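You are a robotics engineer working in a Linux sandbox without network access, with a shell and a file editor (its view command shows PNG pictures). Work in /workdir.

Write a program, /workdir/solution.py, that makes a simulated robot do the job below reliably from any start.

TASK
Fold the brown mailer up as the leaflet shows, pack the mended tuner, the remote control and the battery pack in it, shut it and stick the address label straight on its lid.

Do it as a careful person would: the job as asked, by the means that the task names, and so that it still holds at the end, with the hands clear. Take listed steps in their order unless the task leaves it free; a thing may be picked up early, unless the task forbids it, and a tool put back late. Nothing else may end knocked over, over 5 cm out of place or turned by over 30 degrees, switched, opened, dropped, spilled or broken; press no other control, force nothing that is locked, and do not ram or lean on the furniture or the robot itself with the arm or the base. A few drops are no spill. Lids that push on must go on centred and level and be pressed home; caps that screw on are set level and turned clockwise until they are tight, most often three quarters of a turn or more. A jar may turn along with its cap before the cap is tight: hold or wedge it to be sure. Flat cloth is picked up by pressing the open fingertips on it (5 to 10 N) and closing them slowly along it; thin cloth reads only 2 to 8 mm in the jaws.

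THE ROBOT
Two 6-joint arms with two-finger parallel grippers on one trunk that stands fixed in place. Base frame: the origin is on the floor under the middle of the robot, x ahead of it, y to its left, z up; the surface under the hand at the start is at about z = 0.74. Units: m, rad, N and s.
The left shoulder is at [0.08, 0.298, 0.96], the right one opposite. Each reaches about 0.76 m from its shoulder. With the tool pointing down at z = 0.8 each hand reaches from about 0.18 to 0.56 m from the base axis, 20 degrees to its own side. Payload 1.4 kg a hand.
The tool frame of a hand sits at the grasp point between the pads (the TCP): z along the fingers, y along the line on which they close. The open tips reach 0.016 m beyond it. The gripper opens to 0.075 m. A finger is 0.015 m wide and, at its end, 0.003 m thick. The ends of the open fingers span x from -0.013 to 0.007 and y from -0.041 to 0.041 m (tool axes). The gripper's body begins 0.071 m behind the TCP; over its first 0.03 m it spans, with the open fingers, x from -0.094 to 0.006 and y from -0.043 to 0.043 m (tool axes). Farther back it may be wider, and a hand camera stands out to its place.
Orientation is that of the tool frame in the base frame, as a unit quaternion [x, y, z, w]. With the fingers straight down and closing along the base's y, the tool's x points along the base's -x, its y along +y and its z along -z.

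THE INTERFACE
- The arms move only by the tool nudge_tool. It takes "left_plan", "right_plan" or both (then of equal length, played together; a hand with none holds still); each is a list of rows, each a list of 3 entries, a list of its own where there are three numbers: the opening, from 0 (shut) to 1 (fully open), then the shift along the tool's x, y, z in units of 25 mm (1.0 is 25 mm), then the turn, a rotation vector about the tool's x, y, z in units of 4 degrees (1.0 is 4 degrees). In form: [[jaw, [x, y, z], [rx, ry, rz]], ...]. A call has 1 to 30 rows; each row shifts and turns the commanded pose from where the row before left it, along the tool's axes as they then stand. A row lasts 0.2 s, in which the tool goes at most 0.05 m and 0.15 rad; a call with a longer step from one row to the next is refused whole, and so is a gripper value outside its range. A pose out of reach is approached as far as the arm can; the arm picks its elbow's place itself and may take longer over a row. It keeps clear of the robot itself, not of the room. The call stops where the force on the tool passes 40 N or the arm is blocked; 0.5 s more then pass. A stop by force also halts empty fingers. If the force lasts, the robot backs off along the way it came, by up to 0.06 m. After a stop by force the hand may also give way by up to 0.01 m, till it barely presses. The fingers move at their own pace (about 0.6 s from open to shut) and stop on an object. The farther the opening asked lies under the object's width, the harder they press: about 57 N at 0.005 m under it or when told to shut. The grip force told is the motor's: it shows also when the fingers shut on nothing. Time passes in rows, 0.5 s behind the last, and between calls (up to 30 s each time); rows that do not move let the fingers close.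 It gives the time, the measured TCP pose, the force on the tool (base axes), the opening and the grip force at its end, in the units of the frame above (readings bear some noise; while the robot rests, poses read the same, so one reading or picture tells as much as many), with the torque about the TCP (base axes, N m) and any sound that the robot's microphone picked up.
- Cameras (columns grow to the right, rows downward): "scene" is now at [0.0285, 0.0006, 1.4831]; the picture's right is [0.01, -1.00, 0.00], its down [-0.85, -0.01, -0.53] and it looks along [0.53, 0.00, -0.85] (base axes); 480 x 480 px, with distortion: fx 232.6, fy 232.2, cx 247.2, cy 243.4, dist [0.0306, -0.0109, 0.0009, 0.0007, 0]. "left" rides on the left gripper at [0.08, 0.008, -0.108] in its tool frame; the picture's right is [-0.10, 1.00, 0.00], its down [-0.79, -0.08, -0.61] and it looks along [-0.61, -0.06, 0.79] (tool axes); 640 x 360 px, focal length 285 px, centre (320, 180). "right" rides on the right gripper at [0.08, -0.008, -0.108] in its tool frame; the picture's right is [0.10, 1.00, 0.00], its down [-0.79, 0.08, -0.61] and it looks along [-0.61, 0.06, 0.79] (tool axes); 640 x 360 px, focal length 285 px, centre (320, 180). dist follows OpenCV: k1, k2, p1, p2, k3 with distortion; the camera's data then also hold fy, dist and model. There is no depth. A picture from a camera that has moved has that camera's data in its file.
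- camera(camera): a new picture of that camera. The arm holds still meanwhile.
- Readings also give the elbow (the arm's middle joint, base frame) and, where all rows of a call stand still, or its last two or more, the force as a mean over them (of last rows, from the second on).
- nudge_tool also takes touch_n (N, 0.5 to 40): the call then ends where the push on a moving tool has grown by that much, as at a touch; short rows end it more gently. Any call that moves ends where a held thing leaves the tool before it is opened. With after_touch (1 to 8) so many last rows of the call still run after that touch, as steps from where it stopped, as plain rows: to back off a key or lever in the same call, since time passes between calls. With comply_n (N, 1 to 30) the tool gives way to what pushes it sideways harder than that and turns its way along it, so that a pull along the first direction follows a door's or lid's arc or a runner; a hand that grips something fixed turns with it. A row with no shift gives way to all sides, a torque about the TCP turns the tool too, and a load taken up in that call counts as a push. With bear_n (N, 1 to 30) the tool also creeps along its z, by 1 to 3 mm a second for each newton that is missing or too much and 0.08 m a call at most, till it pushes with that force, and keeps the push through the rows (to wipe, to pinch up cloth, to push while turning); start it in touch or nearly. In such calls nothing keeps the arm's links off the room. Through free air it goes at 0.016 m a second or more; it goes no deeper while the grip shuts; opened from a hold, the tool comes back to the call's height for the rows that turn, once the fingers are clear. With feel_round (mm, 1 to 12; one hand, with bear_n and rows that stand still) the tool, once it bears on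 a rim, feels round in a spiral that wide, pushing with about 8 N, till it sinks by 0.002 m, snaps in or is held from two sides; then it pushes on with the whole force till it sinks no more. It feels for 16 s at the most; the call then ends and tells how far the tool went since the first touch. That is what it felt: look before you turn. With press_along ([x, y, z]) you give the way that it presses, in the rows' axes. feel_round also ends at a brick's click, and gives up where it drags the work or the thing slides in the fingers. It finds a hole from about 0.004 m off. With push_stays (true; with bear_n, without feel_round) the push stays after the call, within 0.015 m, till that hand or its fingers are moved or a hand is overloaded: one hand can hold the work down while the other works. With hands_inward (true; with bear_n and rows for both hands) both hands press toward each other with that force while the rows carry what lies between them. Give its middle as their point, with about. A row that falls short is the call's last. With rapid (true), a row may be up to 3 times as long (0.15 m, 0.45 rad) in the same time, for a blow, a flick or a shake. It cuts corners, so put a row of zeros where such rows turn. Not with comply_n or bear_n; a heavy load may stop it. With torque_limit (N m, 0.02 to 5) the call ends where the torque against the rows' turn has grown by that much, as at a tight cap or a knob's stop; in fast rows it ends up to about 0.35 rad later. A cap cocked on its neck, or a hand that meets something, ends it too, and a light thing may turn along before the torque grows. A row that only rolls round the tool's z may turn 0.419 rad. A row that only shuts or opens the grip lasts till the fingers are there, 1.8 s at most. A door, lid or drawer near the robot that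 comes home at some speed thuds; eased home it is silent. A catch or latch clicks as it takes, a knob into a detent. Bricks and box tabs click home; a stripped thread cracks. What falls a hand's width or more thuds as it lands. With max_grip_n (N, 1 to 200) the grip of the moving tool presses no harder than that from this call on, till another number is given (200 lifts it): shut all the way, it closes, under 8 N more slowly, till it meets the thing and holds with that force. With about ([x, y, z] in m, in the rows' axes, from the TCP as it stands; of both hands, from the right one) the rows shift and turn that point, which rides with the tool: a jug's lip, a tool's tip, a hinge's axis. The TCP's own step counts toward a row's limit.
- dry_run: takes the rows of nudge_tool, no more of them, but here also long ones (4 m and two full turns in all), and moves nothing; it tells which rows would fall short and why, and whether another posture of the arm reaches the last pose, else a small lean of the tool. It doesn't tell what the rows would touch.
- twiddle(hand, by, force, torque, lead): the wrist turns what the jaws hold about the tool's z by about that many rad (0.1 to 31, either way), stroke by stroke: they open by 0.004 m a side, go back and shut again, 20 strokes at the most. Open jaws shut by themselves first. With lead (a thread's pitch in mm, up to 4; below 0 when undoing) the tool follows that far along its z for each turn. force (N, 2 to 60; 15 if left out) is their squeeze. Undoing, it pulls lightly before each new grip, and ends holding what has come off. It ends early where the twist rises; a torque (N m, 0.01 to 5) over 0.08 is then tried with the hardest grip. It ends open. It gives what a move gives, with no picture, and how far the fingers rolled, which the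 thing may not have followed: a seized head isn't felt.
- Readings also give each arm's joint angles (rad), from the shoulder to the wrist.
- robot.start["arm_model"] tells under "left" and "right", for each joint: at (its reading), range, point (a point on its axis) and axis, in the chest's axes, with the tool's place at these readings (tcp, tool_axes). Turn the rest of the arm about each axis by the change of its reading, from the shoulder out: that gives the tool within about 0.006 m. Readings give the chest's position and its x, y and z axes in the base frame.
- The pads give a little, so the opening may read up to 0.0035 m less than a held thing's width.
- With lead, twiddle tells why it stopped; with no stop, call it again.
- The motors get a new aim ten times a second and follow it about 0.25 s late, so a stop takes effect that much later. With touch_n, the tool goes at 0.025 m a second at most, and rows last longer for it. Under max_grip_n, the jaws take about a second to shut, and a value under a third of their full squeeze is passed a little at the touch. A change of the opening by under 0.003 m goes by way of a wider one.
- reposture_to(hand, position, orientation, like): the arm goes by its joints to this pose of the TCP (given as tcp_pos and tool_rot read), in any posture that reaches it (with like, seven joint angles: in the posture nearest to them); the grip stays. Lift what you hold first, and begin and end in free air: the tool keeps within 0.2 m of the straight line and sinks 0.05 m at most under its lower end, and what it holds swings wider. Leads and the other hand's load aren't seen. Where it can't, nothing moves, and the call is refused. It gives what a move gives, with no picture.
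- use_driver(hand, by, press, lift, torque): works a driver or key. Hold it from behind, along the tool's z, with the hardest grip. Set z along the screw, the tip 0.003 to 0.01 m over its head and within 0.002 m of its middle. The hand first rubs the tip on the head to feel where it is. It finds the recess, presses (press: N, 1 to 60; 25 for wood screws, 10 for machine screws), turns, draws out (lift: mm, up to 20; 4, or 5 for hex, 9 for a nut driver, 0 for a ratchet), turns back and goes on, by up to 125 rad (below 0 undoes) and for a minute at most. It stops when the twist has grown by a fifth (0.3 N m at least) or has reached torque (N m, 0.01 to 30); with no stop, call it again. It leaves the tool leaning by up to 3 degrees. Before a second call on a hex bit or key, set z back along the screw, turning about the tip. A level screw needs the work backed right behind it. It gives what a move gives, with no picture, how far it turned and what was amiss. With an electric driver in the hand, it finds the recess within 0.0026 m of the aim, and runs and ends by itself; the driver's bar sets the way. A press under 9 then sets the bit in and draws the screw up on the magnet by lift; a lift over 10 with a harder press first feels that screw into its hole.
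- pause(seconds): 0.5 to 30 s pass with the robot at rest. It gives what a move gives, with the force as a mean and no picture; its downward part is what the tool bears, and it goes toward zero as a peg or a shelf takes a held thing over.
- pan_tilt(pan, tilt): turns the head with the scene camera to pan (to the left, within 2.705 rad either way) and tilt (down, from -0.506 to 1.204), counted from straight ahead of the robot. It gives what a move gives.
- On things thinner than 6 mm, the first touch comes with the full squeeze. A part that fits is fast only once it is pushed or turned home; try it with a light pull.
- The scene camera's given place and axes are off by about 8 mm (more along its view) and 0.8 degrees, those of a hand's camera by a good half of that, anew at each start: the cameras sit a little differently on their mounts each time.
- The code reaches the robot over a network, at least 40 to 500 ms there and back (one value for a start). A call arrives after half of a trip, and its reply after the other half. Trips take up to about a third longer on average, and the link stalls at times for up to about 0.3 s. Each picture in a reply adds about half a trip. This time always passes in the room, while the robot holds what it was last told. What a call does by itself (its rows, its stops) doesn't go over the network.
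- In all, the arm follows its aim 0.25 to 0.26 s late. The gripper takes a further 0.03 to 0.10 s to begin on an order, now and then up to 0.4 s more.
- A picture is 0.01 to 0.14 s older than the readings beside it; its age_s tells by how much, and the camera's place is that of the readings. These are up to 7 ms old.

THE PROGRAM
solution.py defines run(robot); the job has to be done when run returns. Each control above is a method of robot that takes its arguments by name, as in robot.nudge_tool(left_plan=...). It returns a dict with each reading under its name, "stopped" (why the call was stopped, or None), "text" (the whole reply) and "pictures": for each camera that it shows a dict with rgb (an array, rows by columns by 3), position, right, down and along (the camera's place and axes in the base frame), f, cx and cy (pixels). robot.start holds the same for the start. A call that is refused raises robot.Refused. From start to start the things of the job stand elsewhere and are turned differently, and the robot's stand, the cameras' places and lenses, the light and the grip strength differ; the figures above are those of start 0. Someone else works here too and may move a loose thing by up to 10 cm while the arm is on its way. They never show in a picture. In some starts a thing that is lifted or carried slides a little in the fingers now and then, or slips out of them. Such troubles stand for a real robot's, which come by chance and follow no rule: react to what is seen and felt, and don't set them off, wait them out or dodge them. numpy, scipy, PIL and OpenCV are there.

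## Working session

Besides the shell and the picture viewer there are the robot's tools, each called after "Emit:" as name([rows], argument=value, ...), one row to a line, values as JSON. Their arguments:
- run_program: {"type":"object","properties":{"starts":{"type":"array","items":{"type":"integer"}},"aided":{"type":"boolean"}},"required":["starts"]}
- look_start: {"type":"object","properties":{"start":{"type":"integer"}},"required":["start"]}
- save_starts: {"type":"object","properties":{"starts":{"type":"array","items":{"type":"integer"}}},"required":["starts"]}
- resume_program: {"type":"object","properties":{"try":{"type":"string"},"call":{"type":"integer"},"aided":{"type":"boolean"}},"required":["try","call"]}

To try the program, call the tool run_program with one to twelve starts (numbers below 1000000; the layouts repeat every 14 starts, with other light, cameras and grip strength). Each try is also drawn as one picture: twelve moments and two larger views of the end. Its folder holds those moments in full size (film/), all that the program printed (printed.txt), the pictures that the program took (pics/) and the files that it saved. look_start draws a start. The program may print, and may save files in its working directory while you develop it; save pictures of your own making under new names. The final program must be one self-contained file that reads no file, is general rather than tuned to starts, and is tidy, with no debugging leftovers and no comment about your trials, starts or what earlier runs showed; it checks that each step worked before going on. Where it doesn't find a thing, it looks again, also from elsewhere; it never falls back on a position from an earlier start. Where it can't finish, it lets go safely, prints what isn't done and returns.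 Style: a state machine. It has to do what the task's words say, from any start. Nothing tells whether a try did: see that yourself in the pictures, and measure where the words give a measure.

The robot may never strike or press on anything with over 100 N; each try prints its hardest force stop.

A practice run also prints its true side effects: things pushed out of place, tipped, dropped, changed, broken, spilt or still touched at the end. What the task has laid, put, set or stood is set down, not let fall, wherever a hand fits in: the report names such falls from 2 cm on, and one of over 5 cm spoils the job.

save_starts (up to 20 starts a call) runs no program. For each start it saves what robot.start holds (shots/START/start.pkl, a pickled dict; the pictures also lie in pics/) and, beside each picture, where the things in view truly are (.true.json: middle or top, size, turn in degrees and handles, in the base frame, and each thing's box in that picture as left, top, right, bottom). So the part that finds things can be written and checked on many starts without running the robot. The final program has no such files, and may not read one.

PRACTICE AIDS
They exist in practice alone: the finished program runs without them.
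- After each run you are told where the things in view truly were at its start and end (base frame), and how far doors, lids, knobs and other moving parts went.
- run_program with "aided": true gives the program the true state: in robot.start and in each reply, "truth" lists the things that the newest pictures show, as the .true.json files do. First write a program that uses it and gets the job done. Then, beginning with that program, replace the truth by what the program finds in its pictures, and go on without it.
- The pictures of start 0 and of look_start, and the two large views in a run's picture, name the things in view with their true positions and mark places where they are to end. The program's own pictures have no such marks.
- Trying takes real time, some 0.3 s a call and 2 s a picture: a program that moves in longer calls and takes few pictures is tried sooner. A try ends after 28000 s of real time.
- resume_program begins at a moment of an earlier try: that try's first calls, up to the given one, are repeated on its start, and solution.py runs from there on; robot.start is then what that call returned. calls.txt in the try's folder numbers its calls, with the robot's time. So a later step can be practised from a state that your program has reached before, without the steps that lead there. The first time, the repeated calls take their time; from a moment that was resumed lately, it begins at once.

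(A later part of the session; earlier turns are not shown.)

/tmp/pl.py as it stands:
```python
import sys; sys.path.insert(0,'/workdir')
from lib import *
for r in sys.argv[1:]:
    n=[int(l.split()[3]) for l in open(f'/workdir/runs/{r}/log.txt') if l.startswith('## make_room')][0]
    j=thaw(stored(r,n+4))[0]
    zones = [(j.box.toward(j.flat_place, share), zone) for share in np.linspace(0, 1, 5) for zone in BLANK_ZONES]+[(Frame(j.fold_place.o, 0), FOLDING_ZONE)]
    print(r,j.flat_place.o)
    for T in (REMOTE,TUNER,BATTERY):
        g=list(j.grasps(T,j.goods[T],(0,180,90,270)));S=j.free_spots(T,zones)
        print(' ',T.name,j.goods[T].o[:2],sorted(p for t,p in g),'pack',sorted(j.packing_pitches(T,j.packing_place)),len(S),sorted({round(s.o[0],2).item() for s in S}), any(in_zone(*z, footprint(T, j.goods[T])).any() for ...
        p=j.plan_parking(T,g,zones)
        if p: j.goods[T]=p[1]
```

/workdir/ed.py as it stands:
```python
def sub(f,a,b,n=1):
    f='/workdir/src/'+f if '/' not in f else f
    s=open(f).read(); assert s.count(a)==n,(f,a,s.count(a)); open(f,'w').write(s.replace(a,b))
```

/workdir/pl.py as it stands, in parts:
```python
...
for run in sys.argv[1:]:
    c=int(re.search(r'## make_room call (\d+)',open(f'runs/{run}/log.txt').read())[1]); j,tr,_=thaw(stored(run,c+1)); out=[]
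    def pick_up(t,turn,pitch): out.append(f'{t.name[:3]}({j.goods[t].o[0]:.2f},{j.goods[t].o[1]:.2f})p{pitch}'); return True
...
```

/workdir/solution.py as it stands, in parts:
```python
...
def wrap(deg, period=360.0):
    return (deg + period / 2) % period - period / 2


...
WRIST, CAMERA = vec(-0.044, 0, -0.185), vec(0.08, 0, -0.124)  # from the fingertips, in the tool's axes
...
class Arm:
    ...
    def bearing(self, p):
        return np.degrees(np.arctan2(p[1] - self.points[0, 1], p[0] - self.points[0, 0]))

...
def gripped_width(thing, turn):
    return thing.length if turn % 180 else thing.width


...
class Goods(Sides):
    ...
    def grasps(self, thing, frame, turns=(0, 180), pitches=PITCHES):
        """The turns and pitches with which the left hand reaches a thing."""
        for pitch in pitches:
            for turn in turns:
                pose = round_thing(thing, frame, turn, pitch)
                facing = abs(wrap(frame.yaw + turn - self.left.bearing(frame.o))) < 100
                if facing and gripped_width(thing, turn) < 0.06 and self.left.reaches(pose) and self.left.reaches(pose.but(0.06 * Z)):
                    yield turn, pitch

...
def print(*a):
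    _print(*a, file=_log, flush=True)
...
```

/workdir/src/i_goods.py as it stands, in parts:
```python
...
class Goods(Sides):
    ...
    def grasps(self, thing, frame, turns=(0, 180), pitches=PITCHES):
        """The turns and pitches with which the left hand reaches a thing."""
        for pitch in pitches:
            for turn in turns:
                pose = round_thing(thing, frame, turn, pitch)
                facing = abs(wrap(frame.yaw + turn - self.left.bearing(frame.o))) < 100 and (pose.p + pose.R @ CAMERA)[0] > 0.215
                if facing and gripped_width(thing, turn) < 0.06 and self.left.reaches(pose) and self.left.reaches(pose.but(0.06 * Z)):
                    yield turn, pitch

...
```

```bash
cd /workdir && sed -i 's/; out=\[\]$/; out=[]; j.goods={next(b for b in BERTHS if b.name==t.name):f for t,f in j.goods.items()}/' pl.py && R="106_start70 108_start57 108_start86 108_start87 108_start88 108_start75 108_start76 108_start77 108_start64 108_start79 108_start80 106_start81 106_start68 108_start83"; (SUBS='CAMERA)[0] > 0.215=>CAMERA)[0] > 0.1' python3 pl.py $R > /tmp/pl0.txt 2>&1 &); time python3 pl.py $R > /tmp/pl1.txt 2>&1; sleep 3; paste -d'\n' /tmp/pl0.txt /tmp/pl1.txt | uniq
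```

```text
106_start70 L0 bat(0.59,0.40)p20>(0.50,0.41) | men:DRAG40 men:p40 bat:p20 rem:p20 
108_start57 L1 rem(0.44,0.33)p20>(0.50,0.33) men(0.29,0.27)p10>(0.35,0.34) bat(0.66,0.24)p30>(0.61,0.36) | men:p20 bat:p20 rem:p20 
108_start57 L1 rem(0.44,0.33)p20>(0.50,0.33) men(0.29,0.27)p-5>(0.35,0.34) bat(0.66,0.24)p30>(0.61,0.36) | men:p20 bat:p20 rem:p20 
108_start86 L2 rem(0.35,0.25)p20>(0.45,0.30) | men:p20 bat:DRAG40 bat:p30 rem:p20 
108_start87 L3 men(0.55,0.15)p20>(0.51,0.27) bat(0.28,0.14)p15>(0.60,0.27) | men:p20 bat:p20 rem:p20 
108_start87 L3 men(0.55,0.15)p20>(0.51,0.27) bat(0.28,0.14)p-5>(0.26,0.28) | men:p20 bat:p-5 rem:p20 
108_start88 L4 rem(0.31,0.25)p20>(0.50,0.31) men(0.51,0.20)p20>(0.35,0.31) bat(0.66,0.28)p30>(0.61,0.31) | men:p20 bat:p20 rem:p20 
108_start88 L4 rem(0.31,0.25)p5>(0.50,0.31) men(0.51,0.20)p20>(0.35,0.31) bat(0.66,0.28)p30>(0.61,0.31) | men:p20 bat:p20 rem:p20 
108_start75 L5 rem(0.34,0.35)p20>(0.36,0.36) bat(0.69,0.31)p40>(0.46,0.31) | men:p20 bat:p20 rem:p20 
108_start76 L6 rem(0.33,0.38)p25>(0.61,0.44) men(0.49,0.36)p20>(0.46,0.42) bat(0.64,0.27)p30>(0.35,0.42) | men:p20 bat:p20 rem:p25 
108_start77 L7 rem(0.23,0.23)p-20>(0.46,0.29) men(0.46,0.18)p20>(0.62,0.33) bat(0.57,0.23)p20>(0.59,0.46) | men:p20 bat:p20 rem:p20 
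108_start77 L7 rem(0.23,0.23)p-30>(0.37,0.29) men(0.46,0.18)p20>(0.62,0.33) bat(0.57,0.23)p20>(0.59,0.46) | men:p20 bat:p20 rem:p20 
108_start64 L8 men(0.44,0.24)p20>(0.60,0.29) bat(0.50,0.15)p20>(0.59,0.43) | men:p20 bat:p20 rem(0.25,0.24)p-10>(0.34,0.26) rem:p20 
108_start64 L8 men(0.44,0.24)p20>(0.60,0.29) bat(0.50,0.15)p20>(0.59,0.43) | men:p20 bat:p20 rem(0.25,0.24)p-25>(0.34,0.26) rem:p20 
108_start79 L9 men(0.64,0.32)p25>(0.50,0.44) bat(0.60,0.42)p20>(0.59,0.46) | men:p20 bat:p20 rem:p20 
108_start79 L9 men(0.64,0.32)p25>(0.50,0.44) bat(0.60,0.42)p20>(0.59,0.46) | men:p20 bat:p20 rem:p15 
108_start80 L10 rem(0.31,0.33)p20>(0.61,0.38) men(0.51,0.30)p20>(0.48,0.37) bat(0.63,0.28)p35>(0.64,0.53) | men:p20 bat:p35 rem:p20 
108_start80 L10 rem(0.31,0.33)p15>(0.60,0.38) men(0.51,0.30)p20>(0.47,0.37) bat(0.63,0.28)p35>(0.64,0.53) | men:p20 bat:p35 rem:p20 
106_start81 L11 men(0.54,0.23)p20>(0.50,0.30) | men:p20 bat:DRAG30 bat:p20 rem:p20 
106_start68 L12 | men:p20 bat:p35 rem:p20 
106_start68 L12 | men:p20 bat:p35 rem:p15 

108_start83 L13 men(0.51,0.33)p20>(0.50,0.37) | men:p20 bat(0.23,0.28)p20>(0.50,0.34) bat:p20 rem(0.30,0.35)p0>(0.50,0.34) rem:p20 
real	1m31.793s
user	1m1.385s
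sys	0m1.726s
```

```bash
cd /workdir && python3 - <<'E'
from ed import sub
sub('i_goods.py','''                facing = abs(wrap(frame.yaw + turn - self.left.bearing(frame.o))) < 100 and (pose.p + pose.R @ CAMERA)[0] > 0.215
                if facing and gripped_width(thing, turn) < 0.06 and''','''                facing = abs(wrap(frame.yaw + turn - self.left.bearing(frame.o))) < 100
                off_trunk = np.linalg.norm((pose.p + pose.R @ CAMERA)[:2]) > 0.235
                if facing and off_trunk and gripped_width(thing, turn) < 0.06 and''')
E
python3 pl.py 108_start87 106_start73 108_start77; rm -rf old/src_109; cp -r src old/src_109; cat src/[a-z]_*.py > solution.py; python3 -c "import solution; print('ok')"; python3 -m pyflakes solution.py 2>&1 | head; head -40 solution.py
```

```text
108_start87 L3 men(0.55,0.15)p20>(0.51,0.27) bat(0.28,0.14)p30>(0.61,0.28) | men:p20 bat:p20 rem:p20 
106_start73 L3 men(0.55,0.15)p20>(0.51,0.27) bat(0.28,0.14)p30>(0.61,0.28) | men:p20 bat:p20 rem:p20 
108_start77 L7 rem(0.23,0.23)p-20>(0.46,0.29) men(0.46,0.18)p20>(0.62,0.33) bat(0.57,0.23)p20>(0.59,0.46) | men:p20 bat:p20 rem:p20 
ok
python3.13: No module named pyflakes
import re
from collections import Counter, namedtuple
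from contextlib import suppress
from copy import copy

import cv2
import numpy as np
from scipy import ndimage
from scipy.optimize import least_squares
from scipy.spatial import KDTree
from scipy.spatial.transform import Rotation

# ---------------------------------------------------------------- geometry

X, Y, Z = np.eye(3)
HANDS = ("left", "right")
DOWN = np.diag([-1.0, 1.0, -1.0])
TIP = np.array([0.0, 0.0, 0.016])  # end of the fingers in the tool frame
JAW_MAX = 0.075


def vec(*v):
    return np.array(v, float)


def unit(v):
    return np.asarray(v, float) / np.linalg.norm(v)


def expm(w):
    return cv2.Rodrigues(np.asarray(w, float))[0]


def logm(R):
    return Rotation.from_matrix(R).as_rotvec()


def rot(axis, deg):
    return expm(unit(axis) * np.radians(deg))
```

Emit:
run_program(starts=[112,113,114,115,116,117,118,119,120,121,123,125], aided=false)

```text
start 112: the program ran to its end; ended at 1282 s after 769 calls; force stops 1, the hardest at 40 N; side effects: none; picture: runs/109_start112/film.png
truly, at the start (base frame, m): brown mailer middle [0.385, 0.107, 0.741], turned -63.0 degrees; mended tuner middle [0.776, 0.331, 0.749], turned -32.0 degrees; brown mailer inside top [0.389, 0.109, 0.743], turned -63.0 degrees; remote control middle [0.377, 0.381, 0.748], turned -113.0 degrees; battery pack middle [0.595, 0.393, 0.748], turned 91.0 degrees; address label middle [0.394, -0.341, 0.815], turned -92.0 degrees; brown mailer left inner wall middle [0.286, 0.303, 0.741], turned to 0.0 degrees (shut 90.0, open 0.0); brown mailer left wall top middle [0.304, 0.268, 0.741], turned to 0.0 degrees (shut 90.0, open 0.0); brown mailer left outer wall middle [0.322, 0.232, 0.741], turned to 0.0 degrees (shut 90.0, open 0.0); brown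 mailer front wall middle [0.296, 0.062, 0.741], turned to 0.0 degrees (shut 90.0, open 0.0); brown mailer right front ear middle [0.355, -0.052, 0.741], turned to -0.0 degrees (shut 90.0, open 0.0); brown mailer left front ear middle [0.239, 0.177, 0.741], turned to -0.0 degrees (shut 90.0, open 0.0); brown mailer left back ear middle [0.416, 0.267, 0.741], turned to 0.0 degrees (shut 90.0, open 0.0); brown mailer right outer wall middle [0.449, -0.018, 0.741], turned to -0.0 degrees (shut 90.0, open 0.0); brown mailer right wall top middle [0.467, -0.053, 0.741], turned to 0.0 degrees (shut 90.0, open 0.0); brown mailer right inner wall middle [0.484, -0.088, 0.741], turned to 0.0 degrees (shut 90.0, open 0.0)
truly, at the end (base frame, m): address label middle [0.456, -0.08, 0.814], turned -76.0 degrees; label feeder middle [0.421, -0.348, 0.777], turned -87.0 degrees; folded grey t-shirt middle [0.458, 0.611, 0.769], turned -89.0 degrees; folded grey t-shirt middle [0.475, 0.616, 0.749], turned -91.0 degrees; brown mailer right front ear middle [0.442, -0.163, 0.779], turned to 89.5 degrees (shut 90.0, open 0.0); brown mailer right wall top middle [0.479, -0.153, 0.815], turned to 87.0 degrees (shut 90.0, open 0.0); brown mailer right outer wall middle [0.48, -0.156, 0.778], turned to 89.6 degrees (shut 90.0, open 0.0); brown mailer right inner wall middle [0.478, -0.149, 0.779], turned to 92.5 degrees (shut 90.0, open 0.0); brown mailer right lid wing middle [0.476, -0.139, 0.785], turned to 103.0 degrees (shut 90.0, open 0.0); brown mailer front wall middle [0.387, -0.074, 0.778], turned to 84.5 degrees (shut 90.0, open 0.0); green t-shirt middle [0.629, -0.355, 0.762], its own corners (two of the hem, then the upper outer ends) [[0.696, -0.296, 0.746], [0.612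, -0.377, 0.742], [0.586, -0.19, 0.741], [0.75, -0.264, 0.741]], the middle of its top edge [0.644, -0.221, 0.748], 21% lying open; brown mailer tuck flap middle [0.393, -0.073, 0.777], turned to 88.2 degrees (shut 90.0, open 0.0)
truly, parts that move: brown mailer left inner wall turns from 90 (shut) to 0 (open) degrees: 0 at the start, -0.2 to 110.5 on the way, 89.4 at the end; brown mailer left wall top turns from 90 (shut) to 0 (open) degrees: 0 at the start, -0.1 to 99.5 on the way, 90 at the end; brown mailer left outer wall turns from 90 (shut) to 0 (open) degrees: 0 at the start, -0.1 to 90.4 on the way, 89.6 at the end; brown mailer front wall turns from 90 (shut) to 0 (open) degrees: 0 at the start, -0.4 to 92.1 on the way, 84.5 at the end; brown mailer right front ear turns from 90 (shut) to 0 (open) degrees: -0 at the start, -0.4 to 172 on the way, 89.5 at the end; brown mailer left front ear turns from 90 (shut) to 0 (open) degrees: -0 at the start, -0 to 172 on the way, 89.6 at the end; brown mailer left back ear turns from 90 (shut) to 0 (open) degrees: 0 at the start, -5.5 to 172 on the way, 89.6 at the end; brown mailer right outer wall turns from 90 (shut) to 0 (open) degrees: -0 at the start, -0.8 to 90.9 on the way, 89.6 at the end
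raise_front_wall: the front wall slipped from the fingers
The mailer is folded, packed, shut and labelled.

start 113: the program ran to its end; ended at 1303 s after 762 calls; force stops 0; side effects: none; picture: runs/109_start113/film.png
truly, at the start (base frame, m): brown mailer middle [0.36, 0.023, 0.741], turned -110.0 degrees; mended tuner middle [0.29, 0.265, 0.749], turned -13.0 degrees; brown mailer inside top [0.364, 0.022, 0.743], turned -110.0 degrees; remote control middle [0.441, 0.327, 0.748], turned -100.0 degrees; battery pack middle [0.659, 0.235, 0.748], turned 19.0 degrees; address label middle [0.321, -0.304, 0.815], turned -121.0 degrees; brown mailer right outer wall middle [0.312, -0.108, 0.741], turned to 0.0 degrees (shut 90.0, open 0.0); brown mailer right front ear middle [0.222, -0.063, 0.741], turned to -0.0 degrees (shut 90.0, open 0.0); brown mailer right wall top middle [0.298, -0.145, 0.741], turned to 0.0 degrees (shut 90.0, open 0.0); brown mailer right inner wall middle [0.284, -0.182, 0.741], turned to 0.0 degrees (shut 90.0, open 0.0); brown mailer front wall middle [0.267, 0.058, 0.741], turned to 0.0 degrees (shut 90.0, open 0.0); brown mailer left front ear middle [0.312, 0.179, 0.741], turned to -0.0 degrees (shut 90.0, open 0.0); brown mailer right back ear middle [0.408, -0.132, 0.741], turned to 0.0 degrees (shut 90.0, open 0.0); brown mailer left outer wall middle [0.409, 0.154, 0.741], turned to -0.0 degrees (shut 90.0, open 0.0); brown mailer left wall top middle [0.423, 0.192, 0.741], turned to 0.0 degrees (shut 90.0, open 0.0); brown mailer back wall middle [0.455, -0.012, 0.741], turned to -0.0 degrees (shut 90.0, open 0.0)
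truly, at the end (base frame, m): address label middle [0.458, -0.078, 0.814], turned -71.0 degrees; label feeder middle [0.339, -0.309, 0.777], turned -110.0 degrees; folded grey t-shirt middle [0.458, 0.561, 0.769], turned -89.0 degrees; folded grey t-shirt middle [0.475, 0.566, 0.749], turned -91.0 degrees; brown mailer right front ear middle [0.451, -0.162, 0.779], turned to 89.5 degrees (shut 90.0, open 0.0); brown mailer right wall top middle [0.488, -0.15, 0.815], turned to 84.2 degrees (shut 90.0, open 0.0); brown mailer right outer wall middle [0.489, -0.153, 0.778], turned to 89.6 degrees (shut 90.0, open 0.0); brown mailer right inner wall middle [0.487, -0.147, 0.779], turned to 95.2 degrees (shut 90.0, open 0.0); brown mailer right lid wing middle [0.485, -0.136, 0.785], turned to 102.9 degrees (shut 90.0, open 0.0); brown mailer front wall middle [0.392, -0.076, 0.778], turned to 84.2 degrees (shut 90.0, open 0.0); green t-shirt middle [0.628, -0.406, 0.763], its own corners (two of the hem, then the upper outer ends) [[0.696, -0.346, 0.746], [0.612, -0.427, 0.742], [0.585, -0.241, 0.741], [0.75, -0.314, 0.742]], the middle of its top edge [0.644, -0.27, 0.748], 21% lying open; brown mailer tuck flap middle [0.399, -0.074, 0.777], turned to 87.9 degrees (shut 90.0, open 0.0)
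truly, parts that move: brown mailer right outer wall turns from 90 (shut) to 0 (open) degrees: 0 at the start, -0.3 to 90.4 on the way, 89.6 at the end; brown mailer right front ear turns from 90 (shut) to 0 (open) degrees: -0 at the start, -0 to 172 on the way, 89.5 at the end; brown mailer right wall top turns from 90 (shut) to 0 (open) degrees: 0 at the start, -0.4 to 91.2 on the way, 84.2 at the end; brown mailer right inner wall turns from 90 (shut) to 0 (open) degrees: 0 at the start, -0.7 to 111 on the way, 95.2 at the end; brown mailer front wall turns from 90 (shut) to 0 (open) degrees: 0 at the start, 0 to 92 on the way, 84.2 at the end; brown mailer left front ear turns from 90 (shut) to 0 (open) degrees: -0 at the start, -0 to 172 on the way, 89.9 at the end; brown mailer right back ear turns from 90 (shut) to 0 (open) degrees: 0 at the start, -4.8 to 170.6 on the way, 89.6 at the end; brown mailer left outer wall turns from 90 (shut) to 0 (open) degrees: -0 at the start, -0.1 to 90.4 on the way, 89.6 at the end
bend_lid_wings: a wing is not between the fingers
The mailer is folded, packed, shut and labelled.

start 114: the program ran to its end; ended at 990 s after 690 calls; force stops 0; side effects: none; picture: runs/109_start114/film.png
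truly, at the start (base frame, m): brown mailer middle [0.424, -0.03, 0.741], turned -92.0 degrees; mended tuner middle [0.594, 0.285, 0.749], turned -173.0 degrees; brown mailer inside top [0.428, -0.03, 0.743], turned -92.0 degrees; remote control middle [0.351, 0.251, 0.748], turned -22.0 degrees; battery pack middle [0.74, 0.183, 0.748], turned 116.0 degrees; address label middle [0.368, -0.364, 0.815], turned -98.0 degrees; brown mailer left inner wall middle [0.431, 0.189, 0.741], turned to 0.0 degrees (shut 90.0, open 0.0); brown mailer left front ear middle [0.329, 0.102, 0.741], turned to -0.0 degrees (shut 90.0, open 0.0); brown mailer left wall top middle [0.43, 0.15, 0.741], turned to 0.0 degrees (shut 90.0, open 0.0); brown mailer left outer wall middle [0.429, 0.11, 0.741], turned to 0.0 degrees (shut 90.0, open 0.0); brown mailer right front ear middle [0.321, -0.155, 0.741], turned to -0.0 degrees (shut 90.0, open 0.0); brown mailer front wall middle [0.324, -0.027, 0.741], turned to 0.0 degrees (shut 90.0, open 0.0); brown mailer left back ear middle [0.527, 0.096, 0.741], turned to 0.0 degrees (shut 90.0, open 0.0); brown mailer right outer wall middle [0.42, -0.17, 0.741], turned to -0.0 degrees (shut 90.0, open 0.0); brown mailer right wall top middle [0.419, -0.209, 0.741], turned to 0.0 degrees (shut 90.0, open 0.0); brown mailer right inner wall middle [0.418, -0.249, 0.741], turned to 0.0 degrees (shut 90.0, open 0.0)
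truly, at the end (base frame, m): address label middle [0.455, -0.077, 0.814], turned -73.0 degrees; label feeder middle [0.401, -0.368, 0.777], turned -98.0 degrees; folded grey t-shirt middle [0.508, 0.511, 0.769], turned -89.0 degrees; folded grey t-shirt middle [0.525, 0.516, 0.749], turned -91.0 degrees; brown mailer right front ear middle [0.444, -0.163, 0.779], turned to 89.9 degrees (shut 90.0, open 0.0); brown mailer right wall top middle [0.481, -0.151, 0.815], turned to 86.1 degrees (shut 90.0, open 0.0); brown mailer right outer wall middle [0.482, -0.154, 0.778], turned to 89.6 degrees (shut 90.0, open 0.0); brown mailer right inner wall middle [0.48, -0.148, 0.779], turned to 93.4 degrees (shut 90.0, open 0.0); brown mailer right lid wing middle [0.478, -0.137, 0.785], turned to 102.9 degrees (shut 90.0, open 0.0); brown mailer front wall middle [0.385, -0.077, 0.778], turned to 84.1 degrees (shut 90.0, open 0.0); brown mailer tuck flap middle [0.391, -0.075, 0.777], turned to 88.1 degrees (shut 90.0, open 0.0)
truly, parts that move: brown mailer left inner wall turns from 90 (shut) to 0 (open) degrees: 0 at the start, -0.2 to 120.4 on the way, 98.6 at the end; brown mailer left front ear turns from 90 (shut) to 0 (open) degrees: -0 at the start, -0 to 172 on the way, 89.5 at the end; brown mailer left wall top turns from 90 (shut) to 0 (open) degrees: 0 at the start, 0 to 83.4 on the way, 80.6 at the end; brown mailer left outer wall turns from 90 (shut) to 0 (open) degrees: 0 at the start, 0 to 90.4 on the way, 89.7 at the end; brown mailer right front ear turns from 90 (shut) to 0 (open) degrees: -0 at the start, -0 to 172 on the way, 89.9 at the end; brown mailer front wall turns from 90 (shut) to 0 (open) degrees: 0 at the start, -0.5 to 92 on the way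, 84.1 at the end; brown mailer left back ear turns from 90 (shut) to 0 (open) degrees: 0 at the start, -5.9 to 171 on the way, 89.6 at the end; brown mailer right outer wall turns from 90 (shut) to 0 (open) degrees: -0 at the start, -0.4 to 91.6 on the way, 89.6 at the end
The mailer is folded, packed, shut and labelled.

start 115: the program ran to its end; ended at 1091 s after 702 calls; force stops 0; side effects: none; picture: runs/109_start115/film.png
truly, at the start (base frame, m): brown mailer middle [0.349, -0.102, 0.742], turned -105.0 degrees; mended tuner middle [0.548, 0.152, 0.749], turned 28.0 degrees; brown mailer inside top [0.353, -0.103, 0.743], turned -105.0 degrees; remote control middle [0.367, 0.258, 0.748], turned -90.0 degrees; battery pack middle [0.278, 0.143, 0.748], turned 127.0 degrees; address label middle [0.328, -0.455, 0.815], turned -108.0 degrees; brown mailer left front ear middle [0.286, 0.048, 0.742], turned to 0.0 degrees (shut 90.0, open 0.0); brown mailer left wall top middle [0.395, 0.072, 0.742], turned to -0.0 degrees (shut 90.0, open 0.0); brown mailer left inner wall middle [0.405, 0.11, 0.742], turned to -0.0 degrees (shut 90.0, open 0.0); brown mailer left outer wall middle [0.385, 0.033, 0.742], turned to 0.0 degrees (shut 90.0, open 0.0); brown mailer front wall middle [0.252, -0.077, 0.742], turned to -0.0 degrees (shut 90.0, open 0.0); brown mailer right outer wall middle [0.314, -0.237, 0.742], turned to -0.0 degrees (shut 90.0, open 0.0); brown mailer right front ear middle [0.221, -0.201, 0.742], turned to -0.0 degrees (shut 90.0, open 0.0); brown mailer back wall middle [0.447, -0.128, 0.742], turned to 0.0 degrees (shut 90.0, open 0.0); brown mailer left back ear middle [0.478, -0.003, 0.742], turned to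 0.0 degrees (shut 90.0, open 0.0); brown mailer right wall top middle [0.304, -0.276, 0.742], turned to 0.0 degrees (shut 90.0, open 0.0)
truly, at the end (base frame, m): address label middle [0.459, -0.082, 0.814], turned -70.0 degrees; label feeder middle [0.36, -0.465, 0.777], turned -108.0 degrees; folded grey t-shirt middle [0.409, 0.461, 0.769], turned -89.0 degrees; folded grey t-shirt middle [0.426, 0.466, 0.749], turned -91.0 degrees; brown mailer right front ear middle [0.455, -0.166, 0.78], turned to 89.9 degrees (shut 90.0, open 0.0); brown mailer right wall top middle [0.492, -0.152, 0.815], turned to 84.5 degrees (shut 90.0, open 0.0); green t-shirt middle [0.578, -0.506, 0.763], its own corners (two of the hem, then the upper outer ends) [[0.646, -0.447, 0.746], [0.562, -0.527, 0.742], [0.537, -0.336, 0.741], [0.7, -0.414, 0.741]], the middle of its top edge [0.594, -0.371, 0.748], 21% lying open; black button middle [0.337, 0.731, 0.755], turned -90.0 degrees; brown mailer right outer wall middle [0.493, -0.156, 0.778], turned to 89.7 degrees (shut 90.0, open 0.0); range knob middle [0.445, 0.7, 0.76], turned -90.0 degrees; brown mailer right inner wall middle [0.491, -0.149, 0.779], turned to 94.9 degrees (shut 90.0, open 0.0); brown mailer right lid wing middle [0.489, -0.138, 0.785], turned to 103.0 degrees (shut 90.0, open 0.0); brown mailer front wall middle [0.393, -0.082, 0.778], turned to 84.0 degrees (shut 90.0, open 0.0); brown mailer tuck flap middle [0.4, -0.08, 0.777], turned to 87.4 degrees (shut 90.0, open 0.0)
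truly, parts that move: brown mailer left front ear turns from 90 (shut) to 0 (open) degrees: 0 at the start, 0 to 172 on the way, 89.6 at the end; brown mailer left wall top turns from 90 (shut) to 0 (open) degrees: -0 at the start, -0 to 82.8 on the way, 79.7 at the end; brown mailer left inner wall turns from 90 (shut) to 0 (open) degrees: -0 at the start, -0.2 to 121.9 on the way, 99.6 at the end; brown mailer left outer wall turns from 90 (shut) to 0 (open) degrees: 0 at the start, -0.1 to 90.4 on the way, 89.7 at the end; brown mailer front wall turns from 90 (shut) to 0 (open) degrees: -0 at the start, -0 to 91.7 on the way, 84 at the end; brown mailer right outer wall turns from 90 (shut) to 0 (open) degrees: -0 at the start, -0.2 to 91.6 on the way, 89.7 at the end; brown mailer right front ear turns from 90 (shut) to 0 (open) degrees: -0 at the start, -0 to 172 on the way, 89.9 at the end; brown mailer back wall turns from 90 (shut) to 0 (open) degrees: 0 at the start, 0 to 91.8 on the way, 90.1 at the end
The mailer is folded, packed, shut and labelled.

start 116: the program ran to its end; ended at 1183 s after 764 calls; force stops 0; side effects: none; picture: runs/109_start116/film.png
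truly, at the start (base frame, m): brown mailer middle [0.383, -0.06, 0.741], turned -77.0 degrees; mended tuner middle [0.509, 0.192, 0.749], turned -37.0 degrees; brown mailer inside top [0.387, -0.059, 0.743], turned -77.0 degrees; remote control middle [0.311, 0.248, 0.748], turned -95.0 degrees; battery pack middle [0.654, 0.279, 0.748], turned 46.0 degrees; address label middle [0.33, -0.402, 0.815], turned -108.0 degrees; brown mailer front wall middle [0.286, -0.083, 0.741], turned to 0.0 degrees (shut 90.0, open 0.0); brown mailer right front ear middle [0.316, -0.208, 0.741], turned to -0.0 degrees (shut 90.0, open 0.0); brown mailer right outer wall middle [0.415, -0.197, 0.741], turned to -0.0 degrees (shut 90.0, open 0.0); brown mailer right wall top middle [0.424, -0.235, 0.741], turned to 0.0 degrees (shut 90.0, open 0.0); folded grey t-shirt middle [0.409, 0.511, 0.769], turned -89.0 degrees; brown mailer left front ear middle [0.257, 0.043, 0.741], turned to -0.0 degrees (shut 90.0, open 0.0); brown mailer right inner wall middle [0.433, -0.274, 0.741], turned to 0.0 degrees (shut 90.0, open 0.0); brown mailer back wall middle [0.481, -0.037, 0.741], turned to 0.0 degrees (shut 90.0, open 0.0); brown mailer right back ear middle [0.509, -0.163, 0.741], turned to 0.0 degrees (shut 90.0, open 0.0); folded grey t-shirt middle [0.426, 0.516, 0.749], turned -91.0 degrees
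truly, at the end (base frame, m): address label middle [0.455, -0.079, 0.814], turned -75.0 degrees; label feeder middle [0.361, -0.412, 0.777], turned -108.0 degrees; folded grey t-shirt middle [0.409, 0.511, 0.769], turned -89.0 degrees; folded grey t-shirt middle [0.426, 0.516, 0.749], turned -91.0 degrees; brown mailer right front ear middle [0.44, -0.163, 0.779], turned to 89.5 degrees (shut 90.0, open 0.0); brown mailer right wall top middle [0.477, -0.152, 0.815], turned to 87.2 degrees (shut 90.0, open 0.0); green t-shirt middle [0.578, -0.456, 0.763], its own corners (two of the hem, then the upper outer ends) [[0.646, -0.397, 0.746], [0.562, -0.477, 0.742], [0.535, -0.291, 0.741], [0.7, -0.364, 0.742]], the middle of its top edge [0.594, -0.321, 0.748], 21% lying open; brown mailer right outer wall middle [0.478, -0.156, 0.778], turned to 89.6 degrees (shut 90.0, open 0.0); brown mailer right inner wall middle [0.476, -0.149, 0.779], turned to 92.3 degrees (shut 90.0, open 0.0); brown mailer right lid wing middle [0.475, -0.138, 0.785], turned to 103.0 degrees (shut 90.0, open 0.0); white button middle [0.337, 0.739, 0.755], turned -90.0 degrees; brown mailer front wall middle [0.385, -0.075, 0.778], turned to 84.5 degrees (shut 90.0, open 0.0); brown mailer tuck flap middle [0.391, -0.073, 0.777], turned to 88.1 degrees (shut 90.0, open 0.0)
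truly, parts that move: brown mailer front wall turns from 90 (shut) to 0 (open) degrees: 0 at the start, 0 to 92.1 on the way, 84.5 at the end; brown mailer right front ear turns from 90 (shut) to 0 (open) degrees: -0 at the start, -0 to 172 on the way, 89.5 at the end; brown mailer right outer wall turns from 90 (shut) to 0 (open) degrees: -0 at the start, -0.5 to 90.7 on the way, 89.6 at the end; brown mailer right wall top turns from 90 (shut) to 0 (open) degrees: 0 at the start, 0 to 92 on the way, 87.2 at the end; brown mailer left front ear turns from 90 (shut) to 0 (open) degrees: -0 at the start, -0 to 172 on the way, 89.5 at the end; brown mailer right inner wall turns from 90 (shut) to 0 (open) degrees: 0 at the start, -0.1 to 111.9 on the way, 92.3 at the end; brown mailer back wall turns from 90 (shut) to 0 (open) degrees: 0 at the start, 0 to 91.8 on the way, 90.7 at the end; brown mailer right back ear turns from 90 (shut) to 0 (open) degrees: 0 at the start, -4.6 to 171.6 on the way, 89.5 at the end
raise_front_wall: the front wall slipped from the fingers
The mailer is folded, packed, shut and labelled.

start 117: the program ran to its end; ended at 1212 s after 707 calls; force stops 0; side effects: none; picture: runs/109_start117/film.png
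truly, at the start (base frame, m): brown mailer middle [0.38, 0.066, 0.742], turned -75.0 degrees; mended tuner middle [0.548, 0.339, 0.749], turned -13.0 degrees; brown mailer inside top [0.384, 0.067, 0.743], turned -75.0 degrees; remote control middle [0.345, 0.345, 0.748], turned -88.0 degrees; battery pack middle [0.688, 0.307, 0.748], turned -116.0 degrees; address label middle [0.344, -0.385, 0.815], turned -93.0 degrees; label feeder middle [0.377, -0.387, 0.777], turned -93.0 degrees; brown mailer left wall top middle [0.334, 0.239, 0.742], turned to -0.0 degrees (shut 90.0, open 0.0); brown mailer left inner wall middle [0.323, 0.277, 0.742], turned to -0.0 degrees (shut 90.0, open 0.0); brown mailer left outer wall middle [0.344, 0.201, 0.742], turned to 0.1 degrees (shut 90.0, open 0.0); brown mailer left front ear middle [0.251, 0.164, 0.741], turned to -0.0 degrees (shut 90.0, open 0.0); brown mailer left back ear middle [0.443, 0.216, 0.742], turned to 0.0 degrees (shut 90.0, open 0.0); brown mailer front wall middle [0.283, 0.039, 0.741], turned to 0.0 degrees (shut 90.0, open 0.0); brown mailer back wall middle [0.477, 0.092, 0.742], turned to -0.0 degrees (shut 90.0, open 0.0); brown mailer left lid wing middle [0.542, 0.233, 0.741], turned to 0.0 degrees (shut 90.0, open 0.0); brown mailer right inner wall middle [0.437, -0.146, 0.742], turned to -0.0 degrees (shut 90.0, open 0.0)
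truly, at the end (base frame, m): address label middle [0.458, -0.082, 0.814], turned -73.0 degrees; label feeder middle [0.377, -0.387, 0.777], turned -93.0 degrees; folded grey t-shirt middle [0.458, 0.562, 0.769], turned -89.0 degrees; folded grey t-shirt middle [0.475, 0.566, 0.749], turned -91.0 degrees; brown mailer right front ear middle [0.447, -0.165, 0.779], turned to 89.8 degrees (shut 90.0, open 0.0); brown mailer right wall top middle [0.484, -0.153, 0.815], turned to 87.1 degrees (shut 90.0, open 0.0); brown mailer right outer wall middle [0.485, -0.157, 0.778], turned to 89.6 degrees (shut 90.0, open 0.0); brown mailer right inner wall middle [0.483, -0.15, 0.779], turned to 92.3 degrees (shut 90.0, open 0.0); brown mailer right lid wing middle [0.481, -0.139, 0.785], turned to 103.0 degrees (shut 90.0, open 0.0); brown mailer front wall middle [0.389, -0.078, 0.778], turned to 84.3 degrees (shut 90.0, open 0.0); brown mailer tuck flap middle [0.395, -0.076, 0.777], turned to 88.1 degrees (shut 90.0, open 0.0); green t-shirt middle [0.628, -0.406, 0.763], its own corners (two of the hem, then the upper outer ends) [[0.696, -0.346, 0.746], [0.612, -0.427, 0.742], [0.585, -0.24, 0.741], [0.75, -0.314, 0.741]], the middle of its top edge [0.644, -0.27, 0.749], 21% lying open
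truly, parts that move: brown mailer left wall top turns from 90 (shut) to 0 (open) degrees: -0 at the start, -0.2 to 98.9 on the way, 88.8 at the end; brown mailer left inner wall turns from 90 (shut) to 0 (open) degrees: -0 at the start, -0.4 to 111 on the way, 90.5 at the end; brown mailer left outer wall turns from 90 (shut) to 0 (open) degrees: 0.1 at the start, -0.1 to 90.4 on the way, 89.6 at the end; brown mailer left front ear turns from 90 (shut) to 0 (open) degrees: -0 at the start, -0 to 172 on the way, 89.7 at the end; brown mailer left back ear turns from 90 (shut) to 0 (open) degrees: 0 at the start, -4.9 to 172 on the way, 89.6 at the end; brown mailer front wall turns from 90 (shut) to 0 (open) degrees: 0 at the start, -0.2 to 92.1 on the way, 84.3 at the end; brown mailer back wall turns from 90 (shut) to 0 (open) degrees: -0 at the start, -0 to 91.8 on the way, 90.7 at the end; brown mailer left lid wing turns from 90 (shut) to 0 (open) degrees: 0 at the start, -23 to 131.2 on the way, 89.2 at the end
The mailer is folded, packed, shut and labelled.

start 118: the program ran to its end; ended at 2486 s after 1189 calls; force stops 0; side effects: none; picture: runs/109_start118/film.png
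truly, at the start (base frame, m): brown mailer middle [0.298, 0.048, 0.741], turned -74.0 degrees; mended tuner middle [0.492, 0.353, 0.749], turned -19.0 degrees; brown mailer inside top [0.302, 0.049, 0.743], turned -74.0 degrees; remote control middle [0.335, 0.376, 0.748], turned -68.0 degrees; battery pack middle [0.642, 0.268, 0.748], turned 142.0 degrees; address label middle [0.338, -0.325, 0.815], turned -104.0 degrees; brown mailer right front ear middle [0.238, -0.104, 0.741], turned to -0.0 degrees (shut 90.0, open 0.0); brown mailer right outer wall middle [0.337, -0.087, 0.741], turned to -0.0 degrees (shut 90.0, open 0.0); brown mailer front wall middle [0.201, 0.02, 0.741], turned to 0.0 degrees (shut 90.0, open 0.0); brown mailer right wall top middle [0.348, -0.125, 0.741], turned to 0.0 degrees (shut 90.0, open 0.0); brown mailer right inner wall middle [0.358, -0.163, 0.741], turned to 0.0 degrees (shut 90.0, open 0.0); brown mailer left back ear middle [0.357, 0.199, 0.741], turned to 0.0 degrees (shut 90.0, open 0.0); brown mailer left wall top middle [0.248, 0.22, 0.741], turned to 0.0 degrees (shut 90.0, open 0.0); brown mailer left inner wall middle [0.237, 0.258, 0.741], turned to 0.0 degrees (shut 90.0, open 0.0); brown mailer left outer wall middle [0.259, 0.182, 0.741], turned to 0.0 degrees (shut 90.0, open 0.0); brown mailer right back ear middle [0.429, -0.049, 0.741], turned to 0.0 degrees (shut 90.0, open 0.0)
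truly, at the end (base frame, m): address label middle [0.338, -0.325, 0.815], turned -104.0 degrees; label feeder middle [0.37, -0.333, 0.777], turned -104.0 degrees; brown mailer tuck flap middle [0.529, 0.248, 0.881], turned to 49.0 degrees (shut 90.0, open 0.0); folded grey t-shirt middle [0.408, 0.611, 0.769], turned -89.0 degrees; brown mailer right lid wing middle [0.452, 0.172, 0.83], turned to 102.6 degrees (shut 90.0, open 0.0); brown mailer right front ear middle [0.434, 0.202, 0.778], turned to 89.8 degrees (shut 90.0, open 0.0); brown mailer right wall top middle [0.439, 0.166, 0.815], turned to 82.1 degrees (shut 90.0, open 0.0); folded grey t-shirt middle [0.425, 0.616, 0.749], turned -91.0 degrees; brown mailer right outer wall middle [0.435, 0.166, 0.778], turned to 89.7 degrees (shut 90.0, open 0.0); brown mailer front wall middle [0.53, 0.244, 0.778], turned to 88.0 degrees (shut 90.0, open 0.0); brown mailer lid middle [0.54, 0.166, 0.852], turned to 52.8 degrees (shut 90.0, open 0.0); green t-shirt middle [0.579, -0.356, 0.762], its own corners (two of the hem, then the upper outer ends) [[0.646, -0.296, 0.746], [0.562, -0.377, 0.742], [0.541, -0.19, 0.741], [0.7, -0.264, 0.741]], the middle of its top edge [0.596, -0.222, 0.748], 21% lying open
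truly, parts that move: brown mailer right front ear turns from 90 (shut) to 0 (open) degrees: -0 at the start, -0 to 172 on the way, 89.8 at the end; brown mailer right outer wall turns from 90 (shut) to 0 (open) degrees: -0 at the start, -0.6 to 91.6 on the way, 89.7 at the end; brown mailer front wall turns from 90 (shut) to 0 (open) degrees: 0 at the start, -5 to 92.1 on the way, 88 at the end; brown mailer right wall top turns from 90 (shut) to 0 (open) degrees: 0 at the start, -0.2 to 87 on the way, 82.1 at the end; brown mailer right inner wall turns from 90 (shut) to 0 (open) degrees: 0 at the start, -0.4 to 111.7 on the way, 96.6 at the end; brown mailer left back ear turns from 90 (shut) to 0 (open) degrees: 0 at the start, -4.8 to 172 on the way, 89.6 at the end; brown mailer left wall top turns from 90 (shut) to 0 (open) degrees: 0 at the start, 0 to 85 on the way, 81.8 at the end; brown mailer left inner wall turns from 90 (shut) to 0 (open) degrees: 0 at the start, -0.1 to 124.2 on the way, 97.6 at the end
roll_side: the inner wall did not come down against the ears
raise_front_wall: the mailer does not look as it should
square_back_wall: the ears do not hold the walls up
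set_back_wall: a wing is not between the fingers
lower_lid: the lid and its wing are not between the fingers
bend_tuck: the mailer does not look as it should
lower_lid: the lid and its wing are not between the fingers
lower_lid: the lid and its wing are not between the fingers
press_lid: the mailer does not look as it should
assess: the mailer does not look as it should
bend_lid_wings: the side wall is not between the fingers
assess: the mailer does not look as it should
assess: the mailer does not look as it should
assess: the mailer does not look as it should
Not done: the lid is not shut; the address label is not stuck straight on the lid

start 119: the program ran to its end; ended at 1280 s after 767 calls; force stops 0; side effects: none; picture: runs/109_start119/film.png
truly, at the start (base frame, m): brown mailer middle [0.339, -0.079, 0.741], turned -87.0 degrees; mended tuner middle [0.462, 0.175, 0.749], turned 24.0 degrees; brown mailer inside top [0.343, -0.079, 0.743], turned -87.0 degrees; remote control middle [0.224, 0.223, 0.748], turned -91.0 degrees; battery pack middle [0.563, 0.225, 0.748], turned -43.0 degrees; address label middle [0.284, -0.462, 0.815], turned -100.0 degrees; brown mailer left inner wall middle [0.329, 0.14, 0.741], turned to 0.0 degrees (shut 90.0, open 0.0); brown mailer left wall top middle [0.33, 0.101, 0.741], turned to 0.0 degrees (shut 90.0, open 0.0); brown mailer right outer wall middle [0.345, -0.219, 0.741], turned to -0.0 degrees (shut 90.0, open 0.0); brown mailer left outer wall middle [0.332, 0.061, 0.741], turned to 0.0 degrees (shut 90.0, open 0.0); brown mailer right front ear middle [0.245, -0.212, 0.741], turned to -0.0 degrees (shut 90.0, open 0.0); brown mailer front wall middle [0.238, -0.084, 0.741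], turned to 0.0 degrees (shut 90.0, open 0.0); brown mailer right wall top middle [0.347, -0.259, 0.741], turned to 0.0 degrees (shut 90.0, open 0.0); brown mailer left front ear middle [0.234, 0.045, 0.741], turned to -0.0 degrees (shut 90.0, open 0.0); brown mailer left back ear middle [0.432, 0.054, 0.741], turned to 0.0 degrees (shut 90.0, open 0.0); brown mailer right back ear middle [0.443, -0.203, 0.741], turned to 0.0 degrees (shut 90.0, open 0.0)
truly, at the end (base frame, m): address label middle [0.459, -0.083, 0.814], turned -71.0 degrees; label feeder middle [0.317, -0.468, 0.777], turned -100.0 degrees; folded grey t-shirt middle [0.356, 0.465, 0.769], turned -87.0 degrees; folded grey t-shirt middle [0.375, 0.467, 0.749], turned -91.0 degrees; green t-shirt middle [0.528, -0.506, 0.763], its own corners (two of the hem, then the upper outer ends) [[0.596, -0.447, 0.746], [0.512, -0.527, 0.742], [0.485, -0.341, 0.741], [0.65, -0.414, 0.742]], the middle of its top edge [0.544, -0.371, 0.748], 21% lying open; white button middle [0.287, 0.689, 0.755], turned -90.0 degrees; brown mailer right front ear middle [0.453, -0.166, 0.779], turned to 89.5 degrees (shut 90.0, open 0.0); black socket collar middle [0.34, 0.705, 0.753], turned -90.0 degrees; brown mailer right wall top middle [0.489, -0.152, 0.815], turned to 86.9 degrees (shut 90.0, open 0.0); range knob middle [0.395, 0.7, 0.76], turned -90.0 degrees; black button middle [0.287, 0.731, 0.755], turned -90.0 degrees; brown mailer right outer wall middle [0.49, -0.156, 0.778], turned to 89.6 degrees (shut 90.0, open 0.0); brown mailer right inner wall middle [0.488, -0.149, 0.779], turned to 92.5 degrees (shut 90.0, open 0.0); brown mailer right lid wing middle [0.485, -0.138, 0.785], turned to 103.0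 degrees (shut 90.0, open 0.0); red socket collar middle [0.34, 0.751, 0.753], turned -90.0 degrees; brown mailer front wall middle [0.391, -0.081, 0.778], turned to 84.5 degrees (shut 90.0, open 0.0)
truly, parts that move: brown mailer left inner wall turns from 90 (shut) to 0 (open) degrees: 0 at the start, -0.7 to 104.5 on the way, 89.4 at the end; brown mailer left wall top turns from 90 (shut) to 0 (open) degrees: 0 at the start, -0.5 to 99.4 on the way, 90 at the end; brown mailer right outer wall turns from 90 (shut) to 0 (open) degrees: -0 at the start, -0.3 to 90.4 on the way, 89.6 at the end; brown mailer left outer wall turns from 90 (shut) to 0 (open) degrees: 0 at the start, -0.2 to 90.4 on the way, 89.6 at the end; brown mailer right front ear turns from 90 (shut) to 0 (open) degrees: -0 at the start, -0 to 172 on the way, 89.5 at the end; brown mailer front wall turns from 90 (shut) to 0 (open) degrees: 0 at the start, -0.2 to 91.7 on the way, 84.5 at the end; brown mailer right wall top turns from 90 (shut) to 0 (open) degrees: 0 at the start, -0.3 to 91.9 on the way, 86.9 at the end; brown mailer left front ear turns from 90 (shut) to 0 (open) degrees: -0 at the start, -0 to 172 on the way, 89.6 at the end
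take_wing: the wing is not between the fingers
The mailer is folded, packed, shut and labelled.

start 120: the program ran to its end; ended at 1398 s after 804 calls; force stops 0; side effects: none; picture: runs/109_start120/film.png
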